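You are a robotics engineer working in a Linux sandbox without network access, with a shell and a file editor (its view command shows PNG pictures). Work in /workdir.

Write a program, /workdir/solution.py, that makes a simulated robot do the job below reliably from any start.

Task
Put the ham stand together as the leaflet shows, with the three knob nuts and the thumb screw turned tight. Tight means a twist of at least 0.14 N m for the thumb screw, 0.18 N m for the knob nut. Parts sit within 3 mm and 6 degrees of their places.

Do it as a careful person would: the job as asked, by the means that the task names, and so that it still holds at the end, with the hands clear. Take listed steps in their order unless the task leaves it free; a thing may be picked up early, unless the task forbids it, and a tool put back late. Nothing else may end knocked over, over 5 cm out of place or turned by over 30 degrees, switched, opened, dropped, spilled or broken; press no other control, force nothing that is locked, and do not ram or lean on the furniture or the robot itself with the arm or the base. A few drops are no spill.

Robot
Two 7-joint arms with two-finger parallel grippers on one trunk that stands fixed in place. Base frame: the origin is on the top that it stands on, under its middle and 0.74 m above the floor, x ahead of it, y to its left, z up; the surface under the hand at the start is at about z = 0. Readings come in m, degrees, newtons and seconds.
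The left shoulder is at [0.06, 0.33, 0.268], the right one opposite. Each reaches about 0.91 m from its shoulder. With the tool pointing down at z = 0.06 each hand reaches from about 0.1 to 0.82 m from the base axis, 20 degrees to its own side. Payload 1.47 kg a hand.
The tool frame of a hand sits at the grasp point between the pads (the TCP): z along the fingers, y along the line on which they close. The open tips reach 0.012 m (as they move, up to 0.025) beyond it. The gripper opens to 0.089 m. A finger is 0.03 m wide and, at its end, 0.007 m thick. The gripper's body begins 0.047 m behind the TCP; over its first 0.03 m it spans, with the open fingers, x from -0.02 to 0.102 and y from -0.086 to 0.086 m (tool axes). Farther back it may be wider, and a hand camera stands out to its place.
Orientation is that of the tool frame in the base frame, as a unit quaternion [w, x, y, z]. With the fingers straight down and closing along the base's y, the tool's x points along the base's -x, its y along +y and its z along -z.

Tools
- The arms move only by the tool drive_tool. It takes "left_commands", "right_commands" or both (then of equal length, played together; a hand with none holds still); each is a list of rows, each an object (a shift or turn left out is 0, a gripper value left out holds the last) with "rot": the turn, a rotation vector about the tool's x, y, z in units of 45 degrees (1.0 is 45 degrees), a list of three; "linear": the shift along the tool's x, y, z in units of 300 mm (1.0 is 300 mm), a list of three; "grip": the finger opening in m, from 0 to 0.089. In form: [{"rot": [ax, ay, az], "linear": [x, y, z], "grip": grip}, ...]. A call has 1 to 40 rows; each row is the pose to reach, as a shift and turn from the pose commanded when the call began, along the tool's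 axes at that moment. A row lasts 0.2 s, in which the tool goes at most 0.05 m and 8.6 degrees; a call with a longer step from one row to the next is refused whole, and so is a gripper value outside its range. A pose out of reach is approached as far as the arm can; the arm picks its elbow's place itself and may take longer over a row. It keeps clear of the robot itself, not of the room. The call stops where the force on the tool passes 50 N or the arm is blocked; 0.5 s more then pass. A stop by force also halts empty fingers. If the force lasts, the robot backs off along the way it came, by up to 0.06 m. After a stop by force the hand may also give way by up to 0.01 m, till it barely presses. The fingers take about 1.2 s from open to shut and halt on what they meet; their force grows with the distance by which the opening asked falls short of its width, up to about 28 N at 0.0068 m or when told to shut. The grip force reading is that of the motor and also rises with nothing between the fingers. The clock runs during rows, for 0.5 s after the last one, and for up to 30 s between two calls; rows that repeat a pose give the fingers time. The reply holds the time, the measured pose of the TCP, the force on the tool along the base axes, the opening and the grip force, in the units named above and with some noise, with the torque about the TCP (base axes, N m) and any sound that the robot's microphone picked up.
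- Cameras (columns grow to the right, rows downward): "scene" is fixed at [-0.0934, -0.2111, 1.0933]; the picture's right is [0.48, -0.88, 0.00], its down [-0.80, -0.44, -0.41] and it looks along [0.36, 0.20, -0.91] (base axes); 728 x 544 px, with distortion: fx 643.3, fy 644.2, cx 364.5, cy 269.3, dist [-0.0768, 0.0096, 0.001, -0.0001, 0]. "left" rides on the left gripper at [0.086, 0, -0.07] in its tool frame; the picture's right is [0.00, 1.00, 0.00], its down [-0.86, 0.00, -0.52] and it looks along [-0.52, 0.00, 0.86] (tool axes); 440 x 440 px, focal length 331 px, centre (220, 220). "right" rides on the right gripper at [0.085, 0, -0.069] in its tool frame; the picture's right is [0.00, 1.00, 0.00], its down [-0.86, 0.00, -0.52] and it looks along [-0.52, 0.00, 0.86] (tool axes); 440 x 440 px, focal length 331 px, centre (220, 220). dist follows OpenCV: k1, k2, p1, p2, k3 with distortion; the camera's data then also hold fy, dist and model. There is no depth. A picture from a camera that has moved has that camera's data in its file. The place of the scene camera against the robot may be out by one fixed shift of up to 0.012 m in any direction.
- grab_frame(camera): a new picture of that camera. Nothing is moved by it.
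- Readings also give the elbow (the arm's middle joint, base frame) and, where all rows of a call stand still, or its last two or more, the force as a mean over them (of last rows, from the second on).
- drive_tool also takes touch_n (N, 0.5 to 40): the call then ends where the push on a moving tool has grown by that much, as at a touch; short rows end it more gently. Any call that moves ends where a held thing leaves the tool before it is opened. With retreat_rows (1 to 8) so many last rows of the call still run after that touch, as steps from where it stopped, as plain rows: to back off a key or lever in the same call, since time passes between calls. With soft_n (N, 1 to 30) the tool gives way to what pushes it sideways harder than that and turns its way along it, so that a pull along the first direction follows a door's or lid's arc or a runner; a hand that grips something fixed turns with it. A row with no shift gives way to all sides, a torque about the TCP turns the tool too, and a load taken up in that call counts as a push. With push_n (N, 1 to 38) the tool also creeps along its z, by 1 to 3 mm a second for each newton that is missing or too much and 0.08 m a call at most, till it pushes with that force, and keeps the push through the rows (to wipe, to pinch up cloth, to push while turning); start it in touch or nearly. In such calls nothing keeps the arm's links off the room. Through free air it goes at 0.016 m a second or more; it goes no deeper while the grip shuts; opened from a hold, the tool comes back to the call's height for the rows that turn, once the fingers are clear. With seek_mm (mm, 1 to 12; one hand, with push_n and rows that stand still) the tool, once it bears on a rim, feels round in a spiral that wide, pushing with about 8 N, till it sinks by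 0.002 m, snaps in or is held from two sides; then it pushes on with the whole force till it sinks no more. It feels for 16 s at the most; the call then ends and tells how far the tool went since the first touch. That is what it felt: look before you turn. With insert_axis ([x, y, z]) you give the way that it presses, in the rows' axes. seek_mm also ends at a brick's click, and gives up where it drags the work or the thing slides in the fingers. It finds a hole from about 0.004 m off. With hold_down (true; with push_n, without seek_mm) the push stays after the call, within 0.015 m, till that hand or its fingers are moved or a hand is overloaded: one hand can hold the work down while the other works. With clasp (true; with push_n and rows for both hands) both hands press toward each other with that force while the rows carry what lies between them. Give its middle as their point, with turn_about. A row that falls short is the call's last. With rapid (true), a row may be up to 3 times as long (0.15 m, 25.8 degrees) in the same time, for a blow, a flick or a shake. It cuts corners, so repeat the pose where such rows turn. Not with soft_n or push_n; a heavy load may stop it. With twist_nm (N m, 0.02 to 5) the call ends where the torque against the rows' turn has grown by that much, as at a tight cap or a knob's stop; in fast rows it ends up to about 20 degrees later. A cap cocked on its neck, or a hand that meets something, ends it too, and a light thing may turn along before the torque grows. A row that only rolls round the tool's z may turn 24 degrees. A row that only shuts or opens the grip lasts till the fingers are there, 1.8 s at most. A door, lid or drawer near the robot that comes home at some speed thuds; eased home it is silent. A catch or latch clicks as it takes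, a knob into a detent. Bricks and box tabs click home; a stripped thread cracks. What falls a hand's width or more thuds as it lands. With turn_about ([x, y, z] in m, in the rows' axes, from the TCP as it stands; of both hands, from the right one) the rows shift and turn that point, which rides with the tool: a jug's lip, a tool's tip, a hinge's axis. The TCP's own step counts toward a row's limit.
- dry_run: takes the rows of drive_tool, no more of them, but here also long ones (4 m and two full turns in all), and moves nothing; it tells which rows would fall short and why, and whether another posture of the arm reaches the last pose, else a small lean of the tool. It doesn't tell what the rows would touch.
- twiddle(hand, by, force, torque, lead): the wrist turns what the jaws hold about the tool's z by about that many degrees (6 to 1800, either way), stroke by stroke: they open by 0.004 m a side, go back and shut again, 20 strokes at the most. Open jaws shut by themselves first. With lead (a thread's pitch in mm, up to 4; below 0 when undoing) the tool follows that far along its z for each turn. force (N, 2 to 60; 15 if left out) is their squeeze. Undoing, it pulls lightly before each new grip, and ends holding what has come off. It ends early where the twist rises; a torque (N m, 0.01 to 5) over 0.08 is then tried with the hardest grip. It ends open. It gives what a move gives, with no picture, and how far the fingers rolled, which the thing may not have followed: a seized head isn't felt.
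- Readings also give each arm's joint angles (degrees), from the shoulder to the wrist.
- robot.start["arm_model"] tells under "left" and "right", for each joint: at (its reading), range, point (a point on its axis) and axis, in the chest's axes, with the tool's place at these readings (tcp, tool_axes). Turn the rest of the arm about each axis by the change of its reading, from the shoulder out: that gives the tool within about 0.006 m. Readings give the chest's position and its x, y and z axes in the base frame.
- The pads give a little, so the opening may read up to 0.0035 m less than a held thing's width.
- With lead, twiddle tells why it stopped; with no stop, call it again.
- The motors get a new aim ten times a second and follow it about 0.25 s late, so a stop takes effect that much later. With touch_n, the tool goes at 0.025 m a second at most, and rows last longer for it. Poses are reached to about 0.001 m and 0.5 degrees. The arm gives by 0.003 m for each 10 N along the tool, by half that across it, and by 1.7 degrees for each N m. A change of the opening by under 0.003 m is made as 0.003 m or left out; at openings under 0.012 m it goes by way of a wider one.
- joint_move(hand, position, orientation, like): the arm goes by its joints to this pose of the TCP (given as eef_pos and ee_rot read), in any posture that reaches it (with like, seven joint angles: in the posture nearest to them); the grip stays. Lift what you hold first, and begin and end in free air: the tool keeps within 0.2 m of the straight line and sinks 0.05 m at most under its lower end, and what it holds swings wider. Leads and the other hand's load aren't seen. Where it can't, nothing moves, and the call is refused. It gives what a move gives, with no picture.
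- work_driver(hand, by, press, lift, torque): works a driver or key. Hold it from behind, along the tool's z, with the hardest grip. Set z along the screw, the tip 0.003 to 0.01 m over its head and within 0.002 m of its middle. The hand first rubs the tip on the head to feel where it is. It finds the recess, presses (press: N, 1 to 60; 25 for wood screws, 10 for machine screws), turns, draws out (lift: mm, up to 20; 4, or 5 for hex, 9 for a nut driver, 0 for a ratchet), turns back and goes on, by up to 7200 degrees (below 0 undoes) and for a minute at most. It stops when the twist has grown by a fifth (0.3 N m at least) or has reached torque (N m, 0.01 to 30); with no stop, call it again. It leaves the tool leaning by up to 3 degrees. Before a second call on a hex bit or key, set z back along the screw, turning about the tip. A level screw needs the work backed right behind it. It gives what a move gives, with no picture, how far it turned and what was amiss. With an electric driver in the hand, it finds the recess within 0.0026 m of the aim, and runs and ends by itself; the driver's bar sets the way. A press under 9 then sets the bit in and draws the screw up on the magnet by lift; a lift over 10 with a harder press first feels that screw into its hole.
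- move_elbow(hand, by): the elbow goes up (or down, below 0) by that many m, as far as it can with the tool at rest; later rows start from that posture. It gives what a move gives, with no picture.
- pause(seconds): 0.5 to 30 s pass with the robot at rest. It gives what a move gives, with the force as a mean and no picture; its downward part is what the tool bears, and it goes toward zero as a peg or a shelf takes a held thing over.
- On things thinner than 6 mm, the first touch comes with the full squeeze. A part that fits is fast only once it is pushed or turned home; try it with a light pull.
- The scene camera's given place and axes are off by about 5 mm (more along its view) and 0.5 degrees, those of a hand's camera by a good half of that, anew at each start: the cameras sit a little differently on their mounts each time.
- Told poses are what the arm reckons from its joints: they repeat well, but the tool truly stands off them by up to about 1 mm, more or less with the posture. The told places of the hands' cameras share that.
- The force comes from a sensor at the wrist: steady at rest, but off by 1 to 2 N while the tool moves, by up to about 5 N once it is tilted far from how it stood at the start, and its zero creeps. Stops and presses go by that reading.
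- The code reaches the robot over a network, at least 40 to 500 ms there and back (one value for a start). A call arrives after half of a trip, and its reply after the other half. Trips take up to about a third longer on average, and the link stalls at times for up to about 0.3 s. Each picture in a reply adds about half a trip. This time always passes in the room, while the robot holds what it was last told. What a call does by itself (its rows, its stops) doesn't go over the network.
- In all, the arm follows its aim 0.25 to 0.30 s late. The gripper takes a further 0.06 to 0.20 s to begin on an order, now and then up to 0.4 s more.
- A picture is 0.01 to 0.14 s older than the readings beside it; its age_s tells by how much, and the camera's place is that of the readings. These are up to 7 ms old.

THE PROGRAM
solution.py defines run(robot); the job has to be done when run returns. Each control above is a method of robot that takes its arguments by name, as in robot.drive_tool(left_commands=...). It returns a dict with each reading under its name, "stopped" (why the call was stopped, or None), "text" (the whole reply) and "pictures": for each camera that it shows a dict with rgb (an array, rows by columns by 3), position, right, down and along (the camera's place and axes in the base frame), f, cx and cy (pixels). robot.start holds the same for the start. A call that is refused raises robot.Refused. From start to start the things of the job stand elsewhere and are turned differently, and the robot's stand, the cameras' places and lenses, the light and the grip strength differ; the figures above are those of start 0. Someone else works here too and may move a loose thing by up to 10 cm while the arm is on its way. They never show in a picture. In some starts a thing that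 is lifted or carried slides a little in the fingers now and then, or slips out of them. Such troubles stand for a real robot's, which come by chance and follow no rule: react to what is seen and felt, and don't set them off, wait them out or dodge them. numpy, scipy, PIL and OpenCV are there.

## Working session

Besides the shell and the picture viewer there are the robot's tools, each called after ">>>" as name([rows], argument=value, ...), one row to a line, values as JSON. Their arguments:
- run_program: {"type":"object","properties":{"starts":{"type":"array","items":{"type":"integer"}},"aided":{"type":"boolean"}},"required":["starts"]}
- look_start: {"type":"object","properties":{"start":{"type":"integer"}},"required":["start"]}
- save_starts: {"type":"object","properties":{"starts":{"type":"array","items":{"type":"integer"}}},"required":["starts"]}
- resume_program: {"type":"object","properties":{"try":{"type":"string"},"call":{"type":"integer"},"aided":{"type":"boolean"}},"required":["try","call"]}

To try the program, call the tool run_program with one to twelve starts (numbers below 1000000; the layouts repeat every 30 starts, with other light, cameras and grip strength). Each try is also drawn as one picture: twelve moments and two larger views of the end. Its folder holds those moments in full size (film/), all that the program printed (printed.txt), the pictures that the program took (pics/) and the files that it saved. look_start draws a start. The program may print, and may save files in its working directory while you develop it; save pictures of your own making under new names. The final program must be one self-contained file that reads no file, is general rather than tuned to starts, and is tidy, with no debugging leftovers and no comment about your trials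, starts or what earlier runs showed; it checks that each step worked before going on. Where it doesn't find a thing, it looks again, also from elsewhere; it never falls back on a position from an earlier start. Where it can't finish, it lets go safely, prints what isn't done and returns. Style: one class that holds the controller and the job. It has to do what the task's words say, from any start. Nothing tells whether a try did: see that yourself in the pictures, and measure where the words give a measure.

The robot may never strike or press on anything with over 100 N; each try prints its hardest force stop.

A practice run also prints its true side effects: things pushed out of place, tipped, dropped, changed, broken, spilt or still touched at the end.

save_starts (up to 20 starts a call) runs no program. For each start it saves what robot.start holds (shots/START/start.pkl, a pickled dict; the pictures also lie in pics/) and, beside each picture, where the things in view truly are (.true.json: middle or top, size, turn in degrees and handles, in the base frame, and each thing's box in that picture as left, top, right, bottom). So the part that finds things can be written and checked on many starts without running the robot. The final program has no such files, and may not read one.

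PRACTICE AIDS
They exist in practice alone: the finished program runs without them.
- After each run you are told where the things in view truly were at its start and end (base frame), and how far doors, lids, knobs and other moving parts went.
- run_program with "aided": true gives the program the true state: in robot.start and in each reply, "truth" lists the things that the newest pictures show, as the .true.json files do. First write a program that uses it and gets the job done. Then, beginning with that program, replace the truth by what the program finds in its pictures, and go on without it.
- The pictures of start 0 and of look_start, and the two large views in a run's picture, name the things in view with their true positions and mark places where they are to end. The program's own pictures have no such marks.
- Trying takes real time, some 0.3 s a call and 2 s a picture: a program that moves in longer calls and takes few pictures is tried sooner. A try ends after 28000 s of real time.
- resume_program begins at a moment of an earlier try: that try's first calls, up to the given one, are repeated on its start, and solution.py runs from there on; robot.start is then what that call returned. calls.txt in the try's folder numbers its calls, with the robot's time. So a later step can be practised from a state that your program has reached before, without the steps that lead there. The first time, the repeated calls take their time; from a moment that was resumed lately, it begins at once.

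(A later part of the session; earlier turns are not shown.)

```bash
cd /workdir; sed -n 421,900p src/e_job.py; cat dev/debug.py dev/build.sh
```

```text
                plans = self.workable(pose, 60) and self.plans(board, destination([pose], 0.0))
                if plans:
                    return plans[0]
        return None

    # ----------------------------------------------------------------------------------- handling

    def grasp(self, part, plan):
        """Closes the fingers on the part, looking at it from farther off and from close by on the way."""
        self.take_turn(plan.hand)
        grip, planned = plan.grip, part.pose @ plan.grip.pose
        self.travel(planned @ shift(z=-HOVER), opening_for(grip.width))
        for back in (0.035, 0.035):
            self.resight(part, [self.look()], spread(2, 2, 0.3, 0.2, 0.2, 3), spread(5, 5, 3, 5, 5, 8))
            if apart(planned, part.pose @ grip.pose)[0] > 0.008:
                raise RuntimeError(f"the {part.kind} lies otherwise than was planned for")
            self.move(part.pose @ grip.pose @ shift(z=-back))
        if not self.feel(part.pose @ grip.pose, 6):
            self.fingers(max(0.0, grip.width - 0.011))
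            if -0.005 < self.reading("width") - grip.width < 0.004:
                part.grip, part.home, self.held = squared_up(grip, inverse(part.pose) @ self.tool()), part.pose, part
                return
            self.fingers(opening_for(grip.width))
        part.lost = True
        self.move(planned @ shift(z=-HOVER))
        raise RuntimeError(f"the fingers did not get hold of the {part.kind}")

    def pick(self, part, plan):
        self.grasp(part, plan)
        self.move(shift(z=part.sunk + LIFT) @ self.tool(), 0.015)

    def release(self):
        """Opens the fingers a little and draws the hand back."""
        part, self.held = self.held, None
        self.fingers(min(part.grip.width + 0.012, WIDEST))
        self.move(self.tool() @ shift(z=-HOVER), 0.02)

    def put_down(self, pose):
        """Sets the held part down on the table."""
        self.travel(shift(z=LIFT) @ pose @ self.held.grip.pose)
        self.sight_held(self.look())
        target = pose @ self.held.grip.pose
        self.move(shift(z=0.006) @ target)
        self.feel(shift(z=-0.006) @ target, 2.5, 0.001)
        self.held.sunk = 0.0
        self.release()

    def put_back(self):
        """Lowers the held part by touch to where it came from, and lets go. It has to be found anew."""
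        part = self.held
        self.travel(shift(z=part.sunk + LIFT) @ part.home @ part.grip.pose)
        self.feel(shift(z=-0.003) @ part.home @ part.grip.pose, 3)
        part.lost = True
        self.release()

    def make_room(self):
        """Slides the board, by its long stud and its pin, if a knob would be out of easy reach."""
        board = self.mounted["board"]
        plan = not self.workable(board.pose, 45) and self.better_place()
        if plan:
            self.grasp(board, plan)
            self.drive(line(self.tool(), plan.pose @ board.grip.pose, 0.005, 1.5), touch_n=25)
            self.release()
            self.resight(board, [self.look()], spread(2, 2, 0.2, 0.03, 0.03, 2), spread(5, 5, 0.2, 0.03, 0.03, 6))

    def above(self, step):
        """How far the held part is above its seat."""
        return (inverse(self.seat(step)) @ self.held.pose)[2, 3]

    def set_in(self, step, way):
        """Brings the held part over its seat, lines it up by eye, and lowers it by touch."""
        def target(height):
            return shift(z=height) @ self.seats(step).poses[way] @ self.held.grip.pose

        views = []
        for height, lead in ((step.entry + LIFT, self.travel), (step.entry + 0.008, self.move)):
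            lead(target(height))
            views.append(self.look())
            self.sight_held(views[-1])
            self.sight_seat(step, views)
        self.move(target(step.entry + 0.003))
        for height, stride in ((step.entry - 0.005, 0.0012), (0.004, 0.005), (-0.004, 0.0012)):
            if height < self.above(step) and self.feel(target(height), 4 if step.twist else 6, stride):
                break
        enough = step.entry - 0.002 if step.twist else 0.0015
        for _ in range(2):
            if self.above(step) > enough:
                self.drive([self.tool()] * 3, push_n=10, seek_mm=4, insert_axis=(-self.tool()[2, :3]).tolist())
        if self.above(step) > enough:
            self.move(shift(z=step.entry + 0.02 - self.above(step)) @ self.tool())
            raise RuntimeError(f"the {step.name} did not go in")
        if step.twist:
            self.drive([swung(self.tool(), self.held.pose[:3, 3], -yaw) for yaw in range(5, 31, 5)], push_n=3)

    def misfit(self, step):
        """How far a mounted part is off its seat: the distance and the angle."""
        off = inverse(self.seat(step)) @ self.mounted[step.name].pose
        return np.linalg.norm(off[:3, 3]), math.degrees(math.acos(min(1.0, off[2, 2]))) if step.twist else apart(EYE, off)[1]

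    # ------------------------------------------------------------------------------------ turning

    def twist(self):
        """The torque with which the hand at rest tightens."""
        self.call("pause", seconds=0.5)
        return -self.reading("torque")[2]

    def strokes(self, arc, width):
        """Turns the knob on by some quick strokes. Tells whether its twist rose."""
        marks = [*arc[:-1:3], arc[-1]]
        poses = marks + marks[::-1]
        openings = [width - 0.011] * len(marks) + [width + 0.008] * len(marks)
        count = 40 // len(poses)
        return bool(self.drive(poses * count, openings * count, twist_nm=0.1)), count

    def tighten(self, step, arc, width):
        """Turns the knob on slowly for one stroke, or till it is tight. Tells the twist that was reached."""
        self.fingers(width + 0.008)
        self.move(arc[0])
        idle, reached = self.twist(), 0.0
        self.fingers(width - 0.011)
        for _ in range(6):
            rows = line(self.tool(), arc[-1], swing=2)
            stopped = self.drive(rows[:40], twist_nm=max(0.04, step.twist + 0.02 - reached))
            reached = self.twist() - idle
            if reached >= step.twist or not stopped:
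                break
        return reached

    def screw_down(self, step):
        """Runs the knob down its thread stroke by stroke, then turns it tight."""
        knob, width = self.mounted[step.name], GRIPS[step.kind][0].width
        hand, arc = self.arc(step, self.seat(step), self.things(knob))
        if len(arc) < 4:
            self.margin -= 0.002
            raise RuntimeError(f"no hand has room to turn the {step.name}")
        self.take_turn(hand)
        self.travel(shift(z=LIFT) @ arc[0], width + 0.012)
        before = self.seat(step)
        self.sight_seat(step, [self.look()])
        arc = shift(*(self.seat(step) - before)[:3, 3]) @ arc
        height = max(0.0, (knob.pose - self.seat(step))[2, 3])
        self.move(shift(z=height + 0.022) @ arc[0])
        reached, spare = 0.0, height + 0.006
        if not self.feel(shift(z=height) @ arc[0], 6):
            while reached < step.twist and spare > 0:
                lowered = shift(z=max(0.0, min(height, spare - 0.008))) @ arc
                rose, count = self.strokes(lowered, width)
                spare -= PITCH * count * NOTCH * (len(arc) - 1) / 360
                reached = self.tighten(step, lowered, width) if rose else 0.0
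                if reached < step.twist and rose:
                    self.fingers(width + 0.008)
                    self.move(lowered[0])
        self.fingers(width + 0.012)
        self.move(shift(z=LIFT) @ self.tool(), 0.02)
        knob.pose = self.seat(step) @ turn(z=heading(inverse(self.seat(step)) @ knob.pose))
        if reached < step.twist:
            raise RuntimeError(f"the {step.name} does not get tight")

    # -------------------------------------------------------------------------------------- steps

    def fetch(self, step):
        """Brings a part into this step's seat, or else to where it can be gripped better."""
        if not self.parts(step.kind):
            self.survey()
        seat = self.seat(step)[:3, 3]
        parts = [self.held] if self.held else sorted(self.parts(step.kind), key=lambda one: math.dist(one.pose[:3, 3], seat))
        if not parts:
            raise RuntimeError(f"no {step.kind} is to be seen")
        direct = [(plan, part) for part in parts for plan in self.plans(part, self.seats(step))[:1]]
        plan, part = min(direct, key=lambda pair: pair[0].cost) if direct else (self.detour(parts[0], step), parts[0])
        if not self.held:
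            self.pick(part, plan)
        if not direct:
            self.put_down(plan.pose)
            return
        self.set_in(step, plan.way)
        if not step.twist:
            part.pose, part.grip.pose = (part.pose @ turn(z=360 * plan.way / part.shape.turns),
                                         turn(z=-360 * plan.way / part.shape.turns) @ part.grip.pose)
        self.loose = [other for other in self.loose if other is not part]
        self.mounted[step.name] = part
        self.release()

    def check(self, step, seated):
        """Makes sure by eye that the part is at its seat, or on its way there. One that isn't counts as loose again."""
        part, spin = self.mounted[step.name], 20 if step.twist else 2
        views = [self.look()]
        pose = self.sighted(part, views, spread(0.7, 0.7, 1, 0.7, 0.7, spin), spread(3, 3, 5, 5, 5, 3 * spin))
        part.pose, part.lost = part.pose if pose is None else pose, pose is None
        distance, angle = self.misfit(step)
        if part.lost or distance > (0.0025 if seated else step.entry + 0.002) or angle > 5:
            part.sunk = step.entry
            self.loose.append(self.mounted.pop(step.name))
            raise RuntimeError(f"the {step.name} does not sit right")

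    def advance(self, step):
        """One go at a step, from however things stand. Tells whether the step is done."""
        while lost := [thing for thing in self.things() if thing.lost]:
            lost[0].lost = False
            self.find(lost[0])
        if not self.held and "cradle block" not in self.mounted:
            self.make_room()
        if step.name not in self.mounted:
            self.fetch(step)
            if step.name not in self.mounted:
                return False
            self.check(step, not step.twist)
        if step.twist:
            self.screw_down(step)
            self.check(step, True)
        return True

    def mount(self, step):
        self.balked, self.margin = [], 0.002
        for _ in range(TRIES):
            try:
                if self.advance(step):
                    return True
            except RuntimeError as trouble:
                print(f"{step.name}: {trouble}")
        return False

    def work(self):
        self.unfold()
        self.survey()
        left = list(itertools.dropwhile(self.mount, STEPS))
        if self.held:
            self.put_back()
        self.park()
        print("Not done: " + ", ".join(step.name for step in left) if left else "The ham stand is put together.")


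def run(robot):
    HamStand(robot).work()


# ===== development logging =====
import pickle, time, traceback, sys
KINDS={'ham stand board':'board','column':'column','square arm':'arm','hoop':'hoop','cradle block':'block','swivel cradle':'cradle','drip dish':'dish','knob nut':'nut','thumb screw':'screw','leaflet':'leaflet'}
class Spy:
    def __init__(s,r): s._r=r; s.start=r.start; s.Refused=r.Refused; s.n=0; s.f=open('dbg.txt','w'); s.truth=[]; s.t0=time.time()
    def say(s,*a): print(*a,file=s.f,flush=True)
    def __getattr__(s,name):
        f=getattr(s._r,name)
        def g(**kw):
            s.n+=1
            try: o=f(**kw)
            except s.Refused as e: s.say(s.n,name,'REFUSED',e); raise
            if name=='grab_frame': s.truth=o.get('truth') or []; s.say(s.n,'pic',kw['camera']); return o
            h=s.job.hand; who=[]; fr=sys._getframe()
            while fr:
                if fr.f_code.co_name in('feel','fingers','travel','move','park','strokes','tighten','set_in','grasp','release','put_down','make_room','screw_down','pick') and fr.f_code.co_name not in who: who.append(fr.f_code.co_name)
                fr=fr.f_back
            rows=kw.get(h+'_commands',[]); opt={k:(v if not isinstance(v,float) else round(v,2)) for k,v in kw.items() if k in('touch_n','push_n','seek_mm','twist_nm','soft_n')}
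            extra={k:v for k,v in o.items() if not k.startswith(('left_','right_','chest','text','truth','pic','stopped','time_s')) and 'joints allow' not in k}
            s.say(s.n,f"{o['time_s']:.0f}s",name[:5],'<'.join(who[:2]),h[0],len(rows),opt or '',np.round(np.array(o[h+'_eef_pos'])*1000,1).tolist(),'y%.1f'%heading(Rotation.from_quat(np.roll(o[h+'_ee_rot'],-1)).as_matrix()),'F',o.get(h+'_mean force',o[h+'_contact_force']),'T',o[h+'_torque'],'w',o[h+'_width'],o[h+'_gripper_force'],'j3',o[h+'_joint angles'][2],(o['stopped'] or '').replace('; the commanded pose is now the measured one',''),extra or '')
            return o
        return g
class Debug(HamStand):
    def __init__(s,r):
        super().__init__(Spy(r)); s.robot.job=s; s.say=s.robot.say; s.fits=[]; s.views={}
    def look(s):
        v=super().look(); v.n=s.robot.n; v.truth=s.robot.truth; return v
    def err(s,kind,pose):
        sh=SHAPES[kind]; p=moved(pose,sh.corners); c=moved(pose,sh.middle)
        T=[t for t in s.robot.truth if KINDS.get(t['name'])==kind]
        if not T: return ''
        t=min(T,key=lambda t:math.dist(t['centre'],c)); m=360/sh.turns
        return 'err %s yaw%.0f tilt %.0f/%s'%(np.round((c-t['centre'])*1000,1).tolist(),(heading(pose)-t['yaw']+m/2)%m-m/2,math.degrees(math.acos(min(1,pose[2,2]))),t['tilt'])
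    def sighted(s,thing,views,unsure,wider,pivot=None):
        fs=[fitted(thing,views,s.things(),one,pivot) for one in(unsure,wider)]
        pose=super().sighted(thing,views,unsure,wider,pivot)
        d=lambda p:'%s %.1fd'%(np.round((moved(p,thing.shape.middle)-moved(thing.pose,thing.shape.middle))*1000,1).tolist(),apart(p,thing.pose)[1])
        s.say('   fit',len(s.fits),thing.kind,'held' if pivot is not None else '','%.2f/%.2f L%.0f'%(fs[0].support,fs[1].support,fs[0].length),*(['NONE'] if pose is None else [d(pose),s.err(thing.kind,pose)]))
        for v in views: s.views[v.n]=dict(hand=[h for h in HANDS if s.cameras[h] is v.camera][0],told=v.told,tool=v.tool,focal=v.focal,centre=v.centre,error=v.camera.error,table=v.camera.table,width=v.width,held=[(r.kind,r.pose) for r in v.riders[1:]])
        s.fits.append(dict(kind=thing.kind,prior=thing.pose,pose=pose,views=[v.n for v in views],others=[(t.kind,t.pose) for t in s.things(thing)],unsure=unsure,wider=wider,pivot=pivot,truth=s.robot.truth,near=fs[0].pose,far=fs[1].pose))
        return pose
    def take_stock(s,views):
        t=time.process_time(); ok=super().take_stock(views); s.robot.truth=[t for v in views for t in v.truth]
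        s.say('STOCK',ok,'cpu %.1f'%(time.process_time()-t))
        for t in s.things()[3:]: s.say('   ',t.kind,np.round(t.pose[:3,3]*1000,1).tolist(),'%.0f'%heading(t.pose),'%.2f'%getattr(t,'support',0),s.err(t.kind,t.pose))
        return ok
    def advance(s,step):
        s.say('== STEP',step.name,'after call',s.robot.n)
        try: return super().advance(step)
        except RuntimeError as e: s.say('!! TROUBLE',e); raise
        finally: pickle.dump((s.views,s.fits),open('fits.pkl','wb'))
    def grasp(s,part,plan):
        s.say('-- grasp',part.kind,plan.hand,'lean %.0f > %.0f'%(lean(part.pose@plan.grip.pose),lean(plan.pose@plan.grip.pose)),'w',plan.grip.width); super().grasp(part,plan)
    def above(s,step):
        a=super().above(step); off=inverse(s.seat(step))@s.held.pose
        if getattr(s,'_n',0)!=s.robot.n: s._n=s.robot.n; s.say('   above',np.round(off[:3,3]*1000,1).tolist())
        return a
    def misfit(s,step):
        m=super().misfit(step); off=inverse(s.seat(step))@s.mounted[step.name].pose; s.say('   misfit',step.name,np.round(off[:3,3]*1000,1).tolist(),'%.1f'%m[1]); return m
    def tighten(s,*a):
        r=super().tighten(*a); s.say('   tighten %.3f'%r); return r
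_new_view=new_view
def new_view(picture,camera,position,width):
    v=_new_view(picture,camera,position,width); v.width=width; return v
def run(robot):
    job=Debug(robot)
    try: job.work()
    except Exception: job.say(traceback.format_exc()); print(traceback.format_exc()[-600:])
    job.say('END',job.state['time_s'],'wall',round(time.time()-job.robot.t0))
#!/bin/bash
cd /workdir
python3 - "$@" <<'P'
import sys
t='\n\n'.join(open(f'/workdir/src/{n}.py').read().strip('\n')+'\n' for n in('a_geometry','b_shapes','c_vision','d_arms','e_job'))
for extra in sys.argv[1:]: t+=open(f'/workdir/dev/{extra}.py').read()
open('/workdir/solution.py','w').write(t); compile(t,'solution.py','exec'); print(len(t.splitlines()),'lines')
P
```

```bash
cd /workdir; cat dev/fv.py dev/data.py dev/t3.py dev/t5.py dev/fake.py; ls runs | tail -30; ls runs/013_start17
```

```text
# view logged fits: fv.py out-cols crop k  try:fit[:which] ...
exec(open('/workdir/dev/data.py').read()); src('a_geometry','b_shapes','c_vision','d_arms','e_job')
@functools.lru_cache(None)
def logged(t):
    d=glob.glob(f'/workdir/runs/*{t}')[-1] if not t[0]=='0' else f'/workdir/runs/{t}'
    return (d,)+pickle.load(open(d+'/fits.pkl','rb'))
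@functools.lru_cache(None)
def picfile(d):
    N=[int(l.split()[0]) for l in open(d+'/dbg.txt') if l.split()[1:2]==['pic']]; P=sorted([p for p in glob.glob(d+'/pics/*.png') if '/000_' not in p],key=lambda p:int(os.path.basename(p).split('_')[0]))
    return dict(zip(N,P[-len(N):]))
def load_view(t,n):
    d,V,F=logged(t); g=V[n]; rgb=cv2.imread(picfile(d)[n])[:,:,::-1].copy()
    return Record(n=n,rgb=rgb,light=cv2.GaussianBlur((rgb.astype(np.float32)/255)**2.2,(0,0),.6),colours=None,camera=Record(error=g['error'],table=g['table']),told=g['told'],tool=g['tool'],focal=g['focal'],centre=g['centre'],width=g['width'],
        riders=[Record(shape=finger_shape(round(g['width'],4)),pose=g['tool'])]+[thing_at(k,p) for k,p in g['held']])
def load_fit(t,i):
    f=Record(**logged(t)[2][i]); f.V=[load_view(t,n) for n in f.views]; f.things=[thing_at(k,p) for k,p in f.others]; f.thing=thing_at(f.kind,f.prior)
    if f.pivot is not None: f.V[0].riders[1]=f.thing
    return f
def show(f,pose,crop,k,extra=(),at=None):
    v=f.V[-1]; t=thing_at(f.kind,f.prior if pose is None else pose); keep=v.riders
    if f.pivot is not None: v.riders=v.riders[:1]
    im=overlay(v,[] if pose is None else [t,*extra],k,(moved(t.pose,t.shape.middle) if at is None else at,crop)); v.riders=keep; return im
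if __name__=='__main__':
    cols,crop,k=map(int,sys.argv[1:4]); ims=[]
    for a in sys.argv[4:]:
        t,i,w=a.split(':'); f=load_fit(t,int(i))
        for c in w:
            im=show(f,{'p':f.prior,'n':f.near,'f':f.far,'r':None}[c],crop,k).copy(); cv2.putText(im,f'{t[4:]}:{i}{c}',(4,14),0,.45,(0,255,255)); ims.append(im)
    tile(ims,cols)
import pickle,glob,json,sys,time,os
def src(*names):
    for n in names: exec(compile(open(f'/workdir/src/{n}.py').read(),f'/workdir/src/{n}.py','exec'),globals())
KIND={'ham stand board':'board','column':'column','square arm':'arm','hoop':'hoop','cradle block':'block','swivel cradle':'cradle','drip dish':'dish','knob nut':'nut','thumb screw':'screw','leaflet':'leaflet'}
SURVEYS=sorted(glob.glob('/workdir/runs/009_*')+[d for d in glob.glob('/workdir/runs/011_*') if not d.endswith('start0')]+glob.glob('/workdir/runs/012_*'),key=lambda d:int(d.split('start')[1])%30)
def survey(d):
    log=pickle.load(open(d+'/log.pkl','rb')); pics=[]; T={}
    for n,kw,o in log[:14]:
        for t in o.get('truth',[]): T[(t['name'],tuple(t['centre']))]=t
        if n=='grab_frame' and kw['camera']!='scene': pics.append((kw['camera'],o['pictures'][kw['camera']]))
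    return log[0][2],pics,list(T.values())
def truepose(t):
    return shift(t['centre'][0],t['centre'][1],t['foot_top_z'][0])@turn(z=t['yaw'])
def quatpose(p,q): 
    T=shift(*p); T[:3,:3]=Rotation.from_quat(list(q[1:])+list(q[:1])).as_matrix(); return T
def views_of(d,upto=14):
    log=pickle.load(open(d+'/log.pkl','rb')); st=log[0][2]; cams={h:Record(error=np.eye(4),table=None,mount=inverse(quatpose(st[h+'_eef_pos'],st[h+'_ee_rot']))@picture_pose(st['pictures'][h]) if h in st['pictures'] else None) for h in HANDS}
    for c in cams.values():
        if c.mount is None: c.mount=shift(.086,0,-.07)@turn(-24.39,-24.37,87.55)
    pass; V=[]; T={}
    for i,(n,kw,o) in enumerate(log[:upto]):
        if 'left_eef_pos' in o: last=o
        for t in o.get('truth',[]): T[(t['name'],tuple(t['centre']))]=t
        if n=='grab_frame' and kw['camera']!='scene':
            h=kw['camera']; v=new_view(o['pictures'][h],cams[h],last[h+'_eef_pos'],last[h+'_width']); v.hand=h; v.call=i; v.truth=o.get('truth'); V.append(v)
    for h in HANDS:
        if any(v.hand==h for v in V): cams[h].table=table_light([v for v in V if v.hand==h][:8])
    for v in V: v.colours=colour_shares(v)
    return V,cams,list(T.values())
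def overlay(v,things,k=2,crop=None,gamma=True):
    im=v.rgb[:,:,::-1]; im=(np.sqrt(im/255.)*255).astype(np.uint8) if gamma else im.copy()
    im=cv2.resize(im,None,fx=k,fy=k,interpolation=cv2.INTER_CUBIC)
    for t in things:
        s=edge_samples(v,t,[o for o in things+v.riders if o is not t],3)
        if s:
            for q in projected(v,s.points)[0]: cv2.circle(im,tuple(np.round(((q+.5)*k-.5)*16).astype(int)),14,(255,0,255),-1,cv2.LINE_AA,4)
    if crop is not None:
        c=np.clip(projected(v,crop[0])[0],crop[1]/2,440-crop[1]/2); a=((c-crop[1]/2)*k).astype(int); im=im[a[1]:a[1]+crop[1]*k,a[0]:a[0]+crop[1]*k]
    return im
def tile(ims,cols,out='/workdir/tmp/a.png'):
    ims=list(ims)+[ims[0]*0]*(-len(ims)%cols)
    cv2.imwrite(out,np.vstack([np.hstack(ims[i:i+cols]) for i in range(0,len(ims),cols)]))
# take_stock on saved surveys
exec(open('/workdir/dev/data.py').read()); src('a_geometry','b_shapes','c_vision','d_arms','e_job')
for j in eval(sys.argv[1]):
    d=SURVEYS[j]; V,cams,T=views_of(d); n=int(d.split('start')[1])
    st=pickle.load(open(f'/workdir/shots/{n%30}/start.pkl','rb')); f=HamStand(Record(start=st)); f.cameras=cams
    for c in cams.values(): c.error=EYE
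    t0=time.time(); ok=f.take_stock(V); out=[]
    for t in f.things()[3:]:
        c=moved(t.pose,t.shape.middle); C=[u for u in T if KIND.get(u['name'])==t.kind]
        if C and t.kind!='leaflet':
            u=min(C,key=lambda u:math.dist(u['centre'],c)); m=360/t.shape.turns; a=(heading(t.pose)-u['yaw']+m/2)%m-m/2
            out.append(f"{t.kind[:3]}{math.dist(u['centre'],c)*1000:.1f}"+(f"/y{a:.0f}" if abs(a)>2 and t.shape.turns<6 and not u['tilt'] else '')+(f"/t{math.degrees(math.acos(min(1,t.pose[2,2]))):.0f}" if t.pose[2,2]<.9995 else '')+(f"/z{t.pose[2,3]*1000:.0f}" if abs(t.pose[2,3])>1e-6 and t.kind not in RACK else ''))
    print(n,ok,f'{time.time()-t0:.0f}s',' '.join(out),flush=True)
# residuals of each finger outline, after calibration against surveys; and free-z errors
exec(open('/workdir/dev/data.py').read()); src('a_geometry','b_shapes','c_vision','d_arms','e_job')
np.set_printoptions(precision=2,suppress=True,linewidth=200)
R=[];Z=[];CE=[]
for j in eval(sys.argv[1]):
    d=SURVEYS[j]; V,cams,T=views_of(d); n=int(d.split('start')[1])
    H={'board':.058,'column':.085,'block':.02}
    TH=[thing_at(KIND[t['name']],truepose(t)) for t in T if KIND.get(t['name']) in H]
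    K=[thing_at(k,P) for k,P in pickle.load(open(f'/workdir/tmp/known{j}.pkl','rb'))[0][3:] if k in('tray','rack','leaflet')]
    for t in K: t.pose=settled(t,[],1)
    for h in HANDS:
        own=[v for v in V if v.hand==h]; calibrate(own,TH+K); calibrate(own,TH+K); CE.append(np.r_[cams[h].error[:3,3]*1000,rotation_vector(cams[h].error)])
        rr=[]
        for v in own:
            s=edge_samples(v,v.riders[0],[],3); k=(s.strengths*np.exp(-.5*s.places**2)).argmax(1); r=s.places[np.arange(len(k)),k]
            loc=moved(inverse(v.tool),s.points)*1000; out=np.c_[loc,r*np.sign((s.slopes@v.tool[:3,:3])[:,1]*loc[:,1]),r*np.sign((s.slopes@v.tool[:3,:3])[:,2])]
            R.append(out[np.abs(r)<1.5])
        for t in TH:
            f=fitted(t,own,TH+K,spread(3,3,3,.05,.05,1))
            if f.length>300: Z.append((t.kind,f.pose[2,3]*1000))
R=np.vstack(R); print('cam mean',np.mean(CE,0),'sd',np.std(CE,0))
for k in ('board','column','block'): z=[b for a,b in Z if a==k]; print(k,len(z),np.median(z).round(2),np.std(z).round(2))
ay=np.abs(R[:,1])-44.4
for name,m,c in (('inner long',(R[:,0]<-13.9),3),('inner tip',(ay<1)&(R[:,0]>-13),3),('tip',(np.abs(R[:,0]-14.3)<.05),4),('outer',(R[:,0]>14.9),3)):
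    key={'inner long':2,'inner tip':0,'tip':1,'outer':2}[name]; q=np.abs(R[m,key]) if key==1 else R[m,key]; mid=np.median(q)
    print(name,m.sum(),'%.2f %.2f sd %.2f'%(np.median(R[m,c][q<mid]),np.median(R[m,c][q>=mid]),R[m,c].std()))
# offline planning test: kinematic robot, perfect sight
exec(open('/workdir/dev/data.py').read()); src('a_geometry','b_shapes','c_vision','d_arms','e_job')
def layout(n):
    for d in SURVEYS:
        if int(d.split('start')[1])%30==n: return survey(d)[2]
    T={}
    for c in('scene','left','right'):
        j=json.load(open(f'/workdir/shots/{n}/pics/000_{c}.true.json')); j=j if isinstance(j,list) else j['things']
        for t in j: T[(t['name'],tuple(t['centre']))]=t
    return list(T.values())
class Kin:
    Refused=KeyError
    def __init__(s,st): s.start=dict(st)
    def put(s,h,P):
        f=s.f; x,y,z,w=Rotation.from_matrix(P[:3,:3]).as_quat(); f.state[h+'_eef_pos']=P[:3,3]; f.state[h+'_ee_rot']=[w,x,y,z]; f.state[h+'_joint angles']=postures(f.arms[h],P[None])[0][0]
    def joint_move(s,**k): s.put(k['hand'],quatpose(k['position'],k['orientation'])); s.f.t+=4; return s.f.state
    def move_elbow(s,**k): return s.f.state
    def pause(s,**k): return s.f.state
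    def drive_tool(s,**k):
        f=s.f; h=f.hand; f.state['stopped']=None; f.t+=.8
        base=f.tool(); last=base; rows=k[h+'_commands']; assert 1<=len(rows)<=40; Ps=[]
        for r in rows:
            P=base@shift(*np.array(r['linear'])*.3)@turn(*np.array(r['rot'])*45); d,a=apart(last,P); rv=rotation_vector(inverse(last)@P)
            assert d<=.05 and (a<=8.6 or (a<=24 and np.hypot(*rv[:2])<1)),(d,a); last=P; f.t+=.2; Ps.append(P)
            if 'grip' in r: f.state[h+'_width']=r['grip']+(0.011 if r['grip']>0 else .002)*(r['grip']<f.state[h+'_width']-.005 and len(rows)==1); f.t+=.7*(d<1e-6 and a<1e-3)
        if 'twist_nm' in k and f.nst>3: f.state['stopped']='twist'
        f.nst+='twist_nm' in k
        if 'touch_n' in k and f.held and f.held.kind!='board' and np.linalg.norm(rows[0]['linear'])*.3<.00101: last=shift(z=.006)@last
        q,st=postures(f.arms[h],np.array(Ps)); err=np.abs(forward(f.arms[h],q)[0]-np.array(Ps)).max()
        if err>.001: f.ev.append(f'!IK{err*1000:.0f}')
        s.put(h,last); return f.state
class Fake(HamStand):
    def __init__(s,n):
        st=pickle.load(open(f'/workdir/shots/{n}/start.pkl','rb')); r=Kin(st); r.f=s; super().__init__(r); s.n=n; s.t=0; s.ev=[]; s.nst=0
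        s.j=[i for i,d in enumerate(SURVEYS) if int(d.split('start')[1])%30==n][0]
    def look(s): return Record(told=s.tool())
    def twist(s): return 1.0*(s.state[s.hand+'_width']<.035)
    def take_stock(s,views):
        K,_=pickle.load(open(f'/workdir/tmp/known{s.j}.pkl','rb')); s.outline=np.array([[-.1,-.9],[.75,-.9],[.75,.9],[-.1,.9]]); n=0
        for k,P in K[3:]:
            t=thing_at(k,P); n+=k=="nut"; t.pose=shift(*P[:3,3])@turn(z=heading(P)) if k in RACK else settled(t,[],1)
            if k in RACK: t.pose[2,3]=RACK[k][2,3]; t.sunk=.03
            if k=='board': s.mounted['board']=t
            elif k in('leaflet','tray','rack'): s.fixtures.append(t)
            elif k!='nut' or n<4: s.loose.append(t)
        return True
    def sighted(s,t,*a,**k): return t.pose
    def sight_held(s,v): pass
    def misfit(s,step): return 0,0
    def grasp(s,part,plan):
        s.ev.append(f"{part.kind[:3]}:{plan.hand[0]}{lean(part.pose@plan.grip.pose):.0f}"+(f"w{plan.grip.width*1000:.0f}" if part.kind in('dish','cradle') else '')); super().grasp(part,plan)
        if part.kind=='board': s.ev[-1]+='(%.0f,%.0f)'%tuple(apart(part.pose,plan.pose)*np.array([1000,1]))
    def set_in(s,step,way):
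        s.ev[-1]+=f">{lean(s.seats(step).poses[way]@s.held.grip.pose):.0f}"; super().set_in(step,way); s.note(s.held,s.seats(step).poses[way]); s.held.grip.pose=inverse(s.held.pose)@s.tool()
    def put_down(s,pose): s.ev[-1]+=f">table{math.degrees(math.acos(min(1,pose[2,2]))):.0f}"; super().put_down(pose); 
    def screw_down(s,step):
        hand,arc=s.arc(step,s.seat(step),s.things(s.mounted[step.name])); s.ev[-1]+=f"/{hand[0]}{7.5*(len(arc)-1):.0f}"; s.nst=0; s.mounted[step.name].pose=shift(z=.007)@s.mounted[step.name].pose; super().screw_down(step)
if __name__=='__main__':
    for n in eval(sys.argv[1]):
        if n in (9,17,19,21): continue
        t=time.time(); f=Fake(n); f.work(); print(n,f'{f.t:.0f}s cpu{time.time()-t:.0f}',' '.join(f.ev),flush=True)
009_start7
010_start9
011_start0
011_start31
011_start32
011_start33
011_start35
011_start36
011_start38
011_start40
011_start41
011_start42
011_start44
011_start48
012_start0
012_start43
012_start45
012_start46
012_start50
012_start52
012_start54
012_start55
012_start56
012_start57
012_start58
012_start59
013_start17
013_start19
013_start2
013_start6
calls.txt
dbg.txt
film
film.png
fits.pkl
pics
printed.txt
solution.py
```

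```bash
cd /workdir; cut -c1-260 runs/013_start17/dbg.txt | head -150
```

```text
1 4s joint  l 0  [459.5, -52.2, 224.8] y180.0 F [0.0, 0.0, 0.1] T [0.0, 0.0, 0.01] w 0.0888 0.1 j3 7.3  
2 7s joint  l 0  [393.4, 174.4, 451.8] y-24.9 F [1.0, 0.6, 0.0] T [-0.07, 0.14, -0.05] w 0.0888 0.1 j3 0.6  
3 9s drive travel l 7  [242.7, 10.9, 452.8] y-60.2 F [1.4, 0.9, 0.0] T [-0.12, 0.18, -0.11] w 0.0888 0.1 j3 12.0  
4 pic left
5 11s drive travel l 7  [394.8, 174.6, 451.4] y-25.0 F [1.1, 0.1, 0.1] T [-0.01, 0.15, -0.05] w 0.0888 0.1 j3 1.0  
6 pic left
7 13s drive travel l 7  [422.8, 393.1, 451.9] y9.9 F [0.8, 0.1, 0.0] T [0.0, 0.1, 0.01] w 0.0888 0.1 j3 -10.3  
8 pic left
9 16s drive travel l 7  [319.1, 590.0, 453.4] y45.4 F [0.1, -0.5, 0.1] T [0.07, 0.0, 0.02] w 0.0888 0.0 j3 -20.4  
10 17s move_ travel l 0  [319.6, 589.6, 453.0] y45.4 F [0.1, -0.4, -0.1] T [0.06, 0.01, 0.03] w 0.0888 0.1 j3 -14.6  {'left hand out of reach, approached as far as the arm can': 'row 1'}
11 pic left
12 18s drive travel<park l 4  [216.0, 664.0, 452.3] y65.0 F [-0.2, -0.5, 0.3] T [0.06, -0.03, 0.0] w 0.0888 0.0 j3 -20.4  
13 19s move_ travel<park l 0  [216.2, 664.1, 451.9] y64.9 F [-0.4, -0.6, 0.2] T [0.08, -0.06, 0.0] w 0.0888 0.2 j3 -14.4  {'left hand out of reach, approached as far as the arm can': 'row 1'}
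14 20s drive travel r 2  [320.0, -590.0, 452.0] y-45.1 F [0.3, 0.5, -0.2] T [-0.09, 0.02, -0.03] w 0.0888 0.1 j3 0.6  
15 pic right
16 23s drive travel r 7  [420.8, -392.7, 452.9] y-9.9 F [0.3, 0.3, -0.5] T [-0.05, 0.0, -0.01] w 0.0888 0.1 j3 11.4  
17 pic right
18 25s drive travel r 7  [392.5, -175.0, 452.8] y25.0 F [0.4, 0.1, -0.7] T [0.0, 0.01, 0.01] w 0.0888 0.1 j3 20.9  
19 26s move_ travel r 0  [392.5, -174.9, 452.5] y24.9 F [0.3, 0.2, -0.6] T [-0.01, 0.0, -0.01] w 0.0888 0.1 j3 17.8  {'right hand out of reach, approached as far as the arm can': 'row 1'}
20 pic right
21 28s drive travel r 7  [243.3, -11.4, 451.6] y60.1 F [0.4, 0.0, -0.5] T [0.03, 0.04, 0.03] w 0.0888 0.1 j3 25.9  
22 29s move_ travel r 0  [243.4, -11.9, 451.8] y60.0 F [0.3, -0.2, -0.7] T [0.08, 0.01, 0.01] w 0.0888 0.1 j3 15.6  {'right hand out of reach, approached as far as the arm can': 'row 1'}
23 pic right
STOCK True cpu 8.6
    leaflet [587.7, 56.7, 0.5] -92 0.75 err [-1.5, -0.3, -1.3] yaw-0 tilt 0/0
    tray [319.6, -435.4, 0.0] -0 0.79 
    rack [304.3, 324.5, 0.0] -0 0.59 
    board [294.5, -50.2, 0.0] -90 0.65 err [-0.5, -0.2, 0.0] yaw0 tilt 0/0
    arm [253.9, 324.6, 4.2] 90 0.80 err [-0.7, -0.4, -0.3] yaw-0 tilt 0/0
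    hoop [338.8, 324.0, 4.9] 90 0.77 err [-1.0, -0.5, -1.1] yaw0 tilt 1/0
    column [392.1, 225.6, 0.0] 133 0.78 err [-0.9, -0.4, -0.5] yaw0 tilt 0/0
    block [243.4, -333.4, 0.0] -141 0.80 err [-0.6, -0.4, 0.0] yaw-0 tilt 0/0
    dish [439.7, -267.9, 0.0] 6 0.77 err [-0.3, 0.1, 0.0] yaw0 tilt 0/0
    cradle [362.6, -492.7, 0.0] 12 0.87 err [-0.4, 0.3, -0.5] yaw0 tilt 0/0
    screw [287.0, -571.1, 0.0] 50 0.80 err [-0.0, -0.1, 0.0] yaw-3 tilt 0/0
    nut [613.8, -271.3, 0.0] 24 0.76 err [-0.2, -0.3, -0.5] yaw-5 tilt 0/0
    nut [143.7, -72.0, 0.0] 48 0.75 err [-1.3, 0.0, -0.5] yaw-4 tilt 0/0
    nut [137.0, 174.9, 0.0] 7 0.74 err [-1.0, -0.1, -0.5] yaw-1 tilt 0/0
== STEP column after call 23
-- grasp column right lean 0 > 0 w 0.03
24 41s drive travel<grasp r 13  [392.8, 225.5, 162.2] y43.4 F [0.0, 0.2, -0.1] T [-0.02, 0.01, 0.0] w 0.046 0.1 j3 25.6  
25 42s move_ travel<grasp r 0  [392.5, 225.5, 162.4] y43.4 F [0.2, 0.0, -0.2] T [0.0, 0.02, 0.01] w 0.046 0.1 j3 10.4  {'right hand out of reach, approached as far as the arm can': 'row 1'}
26 pic right
   fit 0 column  0.71/0.72 L1027 [1.3, 0.5, -0.2] 0.2d err [0.4, 0.1, -0.7] yaw0 tilt 0/0
27 44s drive move<grasp r 3  [393.8, 225.8, 116.3] y43.1 F [-0.2, 0.2, -0.1] T [-0.02, -0.02, 0.01] w 0.046 0.1 j3 10.2  
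28 pic right
   fit 1 column  0.71/0.72 L1139 [-0.1, -0.3, -0.6] 0.2d err [0.3, -0.2, -1.4] yaw-0 tilt 0/0
29 45s drive move<grasp r 2  [393.4, 225.5, 116.3] y43.0 F [0.1, 0.2, 0.0] T [-0.02, 0.02, 0.01] w 0.046 0.0 j3 10.1  
30 48s drive feel<grasp r 9 {'touch_n': 6} [393.1, 226.0, 80.4] y43.0 F [0.1, 0.1, -0.1] T [-0.01, 0.02, 0.01] w 0.046 0.0 j3 9.8  
31 49s drive fingers<grasp r 1  [393.1, 226.0, 80.3] y43.0 F [0.06, 0.15, 0.08] T [0.15, -0.04, 0.02] w 0.03 27.8 j3 9.8  
32 51s drive move<pick r 5  [393.0, 226.2, 130.7] y43.0 F [0.0, 0.0, -1.8] T [0.0, 0.01, 0.01] w 0.03 28.0 j3 10.3  
33 52s drive travel<set_in r 7  [330.4, 138.9, 170.1] y14.5 F [-0.3, 0.3, 0.1] T [-0.04, -0.05, 0.01] w 0.0188 0.1 j3 7.5 stopped in row 5 (right hand): the held thing left the tool 
!! TROUBLE the column slipped out of the fingers
== STEP column after call 33
34 56s drive travel r 12  [445.7, -61.1, 326.1] y-60.0 F [-0.1, 0.2, -0.1] T [-0.03, -0.01, -0.01] w 0.0888 0.1 j3 -5.5  
35 pic right
36 61s drive travel r 22  [219.8, 177.9, 327.9] y107.0 F [0.0, 0.2, 0.0] T [-0.02, 0.01, 0.0] w 0.0888 0.0 j3 20.0  
37 62s drive travel r 8  [178.3, 196.8, 326.7] y128.3 F [0.3, 0.2, 0.0] T [-0.02, 0.03, 0.0] w 0.0888 0.1 j3 18.8  {'right hand out of reach, approached as far as the arm can': 'row 3 (row 3: the arm would meet the other arm; short by 0.003 m and 1.0 degrees)'
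!! TROUBLE the right hand fell short of a pose: out of reach
== STEP column after call 37
-- grasp column right lean 0 > 0 w 0.03
38 64s drive travel<grasp r 6  [330.9, 138.0, 250.5] y104.5 F [0.0, 0.2, 0.0] T [-0.03, -0.01, 0.0] w 0.0456 0.0 j3 10.9  
39 pic right
   fit 2 column  0.24/0.38 L1080 NONE
!! TROUBLE the column is not where it was
== STEP column after call 39
40 70s drive travel r 23  [445.2, -61.6, 325.1] y-60.3 F [0.1, 0.2, -0.2] T [-0.03, 0.01, 0.01] w 0.0888 0.0 j3 -3.9  
41 pic right
42 75s drive travel r 22  [305.5, 200.2, 328.8] y105.3 F [0.3, -0.1, -0.1] T [0.0, 0.03, 0.0] w 0.0888 0.2 j3 16.4  
43 76s drive travel r 3  [282.6, 219.5, 326.2] y120.0 F [0.2, 0.1, -0.1] T [0.0, 0.03, 0.01] w 0.0888 0.1 j3 19.2  
44 pic right
-- grasp column right lean 0 > 0 w 0.03
45 79s drive travel<grasp r 6  [370.3, 195.3, 161.7] y110.9 F [0.0, 0.1, -0.1] T [-0.01, -0.01, 0.01] w 0.0464 0.0 j3 15.5  
46 pic right
   fit 3 column  0.82/0.83 L1076 [-0.2, -0.3, -0.7] 0.1d err [0.3, 0.3, -1.2] yaw-0 tilt 0/0
47 81s drive move<grasp r 3  [369.2, 195.4, 116.5] y110.4 F [0.0, 0.2, -0.1] T [-0.03, 0.02, 0.01] w 0.0464 0.1 j3 15.0  
48 pic right
   fit 4 column  0.75/0.75 L1320 [0.4, -0.3, -0.4] 0.1d err [0.6, 0.0, -1.7] yaw-0 tilt 0/0
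49 82s drive move<grasp r 2  [369.4, 195.4, 116.0] y110.4 F [-0.1, 0.3, 0.0] T [-0.04, 0.0, 0.0] w 0.0464 0.0 j3 15.0  
50 84s drive feel<grasp r 9 {'touch_n': 6} [370.1, 195.2, 80.1] y110.4 F [0.0, 0.0, -0.1] T [0.0, -0.01, 0.01] w 0.0464 0.1 j3 14.6  
51 86s drive fingers<grasp r 1  [370.2, 195.1, 80.2] y110.9 F [-0.04, 0.21, 0.05] T [0.02, -0.06, 0.02] w 0.03 28.3 j3 14.7  
52 88s drive move<pick r 5  [370.2, 195.2, 130.3] y110.9 F [-0.1, 0.1, -2.2] T [-0.02, -0.01, 0.0] w 0.03 27.5 j3 15.7  
53 89s drive travel<set_in r 5  [293.3, 84.2, 173.8] y89.8 F [0.2, 0.2, -1.8] T [-0.03, 0.02, 0.0] w 0.03 27.7 j3 14.1  
54 pic right
   fit 5 column held 0.79/0.79 L1625 [-0.0, -0.6, -0.2] 0.4d err [0.2, -0.3, -1.3] yaw-0 tilt 0/0
   fit 6 board  0.92/0.92 L876 [0.8, 0.1, 0.3] 0.1d err [0.3, -0.1, 0.3] yaw-0 tilt 0/0
55 91s drive move<set_in r 3  [295.6, 86.5, 132.7] y89.8 F [0.0, 0.2, -1.9] T [-0.03, 0.01, 0.0] w 0.03 27.8 j3 14.1  
56 pic right
   fit 7 column held 0.76/0.76 L1628 [0.1, 0.2, 0.1] 0.1d err [0.8, -0.0, -1.2] yaw-0 tilt 0/0
   fit 8 board  0.87/0.87 L1762 [-0.1, -0.2, -0.1] 0.1d err [0.3, -0.3, 0.2] yaw-0 tilt 0/0
57 93s drive move<set_in r 2  [295.3, 85.2, 128.6] y90.4 F [0.0, 0.2, -2.0] T [-0.03, 0.01, 0.02] w 0.03 27.5 j3 14.1  
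   above [0.5, -0.4, 21.1]
58 95s drive feel<set_in r 9 {'touch_n': 6} [295.3, 85.1, 118.6] y89.9 F [-0.2, 0.4, -2.0] T [-0.05, -0.04, 0.01] w 0.03 27.9 j3 14.0  
   above [0.1, 0.3, 11.1]
59 96s drive feel<set_in r 3 {'touch_n': 6} [295.3, 85.1, 111.6] y90.2 F [-0.4, 0.1, -2.4] T [-0.03, -0.04, 0.01] w 0.03 27.9 j3 14.0  
   above [0.0, 0.2, 4.1]
60 98s drive feel<set_in r 8 {'touch_n': 6} [295.8, 85.8, 106.4] y90.2 F [-0.1, 0.3, -2.1] T [-0.05, -0.01, 0.01] w 0.03 27.4 j3 14.0 stopped in row 8 (right hand): the force on the tool changed by as much as was asked; the commanded pose now lies on the row's
   above [-0.7, 0.7, -1.1]
61 100s drive fingers<release r 1  [295.9, 85.9, 106.5] y90.2 F [-0.03, 0.24, -0.52] T [-0.04, 0.01, 0.01] w 0.0416 0.1 j3 14.0  
62 101s drive move<release r 5  [295.4, 86.0, 186.6] y90.2 F [-0.1, 0.3, -0.2] T [-0.05, -0.01, 0.01] w 0.0416 0.1 j3 15.0  
63 pic right
   fit 9 column  0.83/0.82 L841 [-0.0, 0.1, -0.1] 0.2d err [-0.1, -0.6, -1.7] yaw0 tilt 0/0
   misfit column [-0.8, 0.5, -1.2] 0.2
== STEP first knob nut after call 63
-- grasp nut right lean 0 > 0 w 0.031
64 108s drive travel<grasp r 21  [614.7, -270.6, 109.7] y23.9 F [-0.2, 0.1, -0.2] T [-0.02, -0.03, 0.02] w 0.0468 0.0 j3 -11.1  
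65 pic right
   fit 10 nut  0.59/0.64 L295 [1.7, 0.1, -0.1] 2.7d err [1.5, -0.2, -0.6] yaw-3 tilt 0/0
66 109s drive move<grasp r 3  [615.3, -271.8, 67.0] y26.2 F [0.0, 0.1, -0.2] T [-0.02, 0.01, 0.0] w 0.0468 0.0 j3 -9.7  
67 pic right
   fit 11 nut  0.61/0.64 L374 [0.2, 0.4, -0.1] 1.8d err [1.7, 0.2, -0.7] yaw-1 tilt 0/0
68 111s drive move<grasp r 2  [615.8, -270.0, 66.4] y27.7 F [-0.2, 0.2, 0.0] T [-0.04, -0.02, 0.0] w 0.0468 0.0 j3 -9.8  
69 113s drive feel<grasp r 8 {'touch_n': 6} [616.7, -270.7, 32.1] y28.2 F [-0.1, 0.0, -0.1] T [-0.01, -0.01, 0.02] w 0.0468 0.2 j3 -8.6  
70 114s drive fingers<grasp r 1  [616.8, -270.8, 32.1] y28.2 F [-0.1, 0.04, -0.06] T [-0.01, -0.02, 0.02] w 0.0312 27.9 j3 -8.7  
71 116s drive move<pick r 5  [615.8, -271.2, 82.1] y28.2 F [-0.2, 0.2, -0.3] T [-0.01, -0.02, 0.02] w 0.0312 28.3 j3 -9.3  
72 121s drive travel<set_in r 24  [234.8, 83.9, 122.7] y15.2 F [-0.2, 0.1, -0.3] T [-0.01, -0.02, 0.0] w 0.0312 27.8 j3 20.2  
73 122s move_ travel<set_in r 0  [235.2, 84.1, 123.2] y15.2 F [-0.1, 0.0, -0.3] T [-0.01, -0.01, 0.0] w 0.0312 28.2 j3 20.2  {'right hand out of reach, approached as far as the arm can': 'row 1'}
74 pic right
   fit 12 nut held 0.46/0.65 L459 [-6.5, -1.8, -5.4] 1.6d err [-5.1, -1.1, -5.0] yaw-1 tilt 2/1
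   fit 13 board  0.96/0.96 L776 [-0.3, 0.8, -0.1] 0.1d err [-0.0, 0.5, 0.1] yaw0 tilt 0/0
75 124s drive move<set_in r 3  [243.6, 87.9, 87.9] y14.9 F [0.0, 0.2, -0.2] T [-0.03, 0.01, 0.02] w 0.0312 28.1 j3 15.6  
76 pic right
   fit 14 nut held 0.76/0.78 L237 [0.1, 0.1, 0.1] 0.1d err [-5.6, -1.2, -5.0] yaw-1 tilt 0/2
   fit 15 board  0.93/0.93 L1291 [-0.0, -0.0, -0.2] 0.0d err [-0.1, 0.5, -0.1] yaw0 tilt 0/0
77 125s drive move<set_in r 2  [242.5, 87.8, 83.3] y14.5 F [-0.2, 0.0, -0.2] T [0.01, -0.03, 0.01] w 0.0312 27.6 j3 15.5  
   above [-0.4, -0.3, 15.2]
78 127s drive feel<set_in r 8 {'touch_n': 4} [243.1, 87.3, 75.3] y15.1 F [0.0, 0.1, -0.2] T [-0.03, 0.0, 0.01] w 0.0312 28.0 j3 15.4  
   above [0.3, 0.0, 7.2]
79 128s drive feel<set_in r 2 {'touch_n': 4} [243.3, 87.7, 74.8] y15.1 F [0.0, 0.2, 0.2] T [-0.04, -0.01, 0.01] w 0.0312 27.4 j3 15.5 stopped in row 2 (right hand): the force on the tool changed by as much as was asked; the commanded pose now lies on the row's
   above [-0.1, 0.2, 6.7]
80 130s drive set_in r 6 {'push_n': 3} [243.7, 83.8, 74.8] y-15.2 F [0.2, -0.6, 4.2] T [-0.06, 0.02, 0.01] w 0.0312 28.0 j3 12.3  
81 132s drive fingers<release r 1  [243.6, 83.5, 74.7] y-15.3 F [0.03, 0.21, -0.02] T [-0.05, 0.03, 0.01] w 0.0432 0.1 j3 12.3  
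82 133s drive move<release r 5  [245.8, 82.7, 153.3] y-15.3 F [-0.1, 0.1, -0.2] T [-0.02, -0.01, 0.01] w 0.0432 0.1 j3 13.0  
83 pic right
   fit 16 nut  0.28/0.24 L259 NONE
   misfit first knob nut [-0.6, 0.6, 6.7] 0.2
!! TROUBLE the first knob nut does not sit right
== STEP first knob nut after call 83
84 138s drive travel r 21  [185.4, 131.6, 273.8] y123.7 F [0.0, 0.1, -0.1] T [-0.02, -0.01, 0.03] w 0.0888 0.1 j3 20.9  {'right hand out of reach, approached as far as the arm can': 'row 19 (row 19: the arm would meet the other arm; short by 0.009 m and 9.0 de
!! TROUBLE the right hand fell short of a pose: out of reach
== STEP first knob nut after call 84
-- grasp nut right lean 0 > 0 w 0.031
85 141s drive travel<grasp r 9  [195.5, 127.0, 251.7] y133.3 F [-0.1, 0.1, 0.1] T [-0.03, -0.01, 0.01] w 0.0472 0.0 j3 20.4  {'right hand out of reach, approached as far as the arm can': 'row 2 (row 2: the arm would meet the other arm; short by 0.011 m and 4.0
!! TROUBLE the right hand fell short of a pose: out of reach
== STEP first knob nut after call 85
-- grasp nut right lean 0 > 0 w 0.031
86 144s drive travel<grasp r 19  [196.9, 126.7, 249.7] y130.8 F [0.1, 0.2, -0.1] T [-0.01, 0.02, 0.0] w 0.0472 0.1 j3 20.3  {'right hand out of reach, approached as far as the arm can': 'row 1 (row 1: the arm would meet the other arm; short by 0.004 m and 5.0 
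!! TROUBLE the right hand fell short of a pose: out of reach
== STEP first knob nut after call 86
-- grasp nut left lean 0 > 0 w 0.031
```

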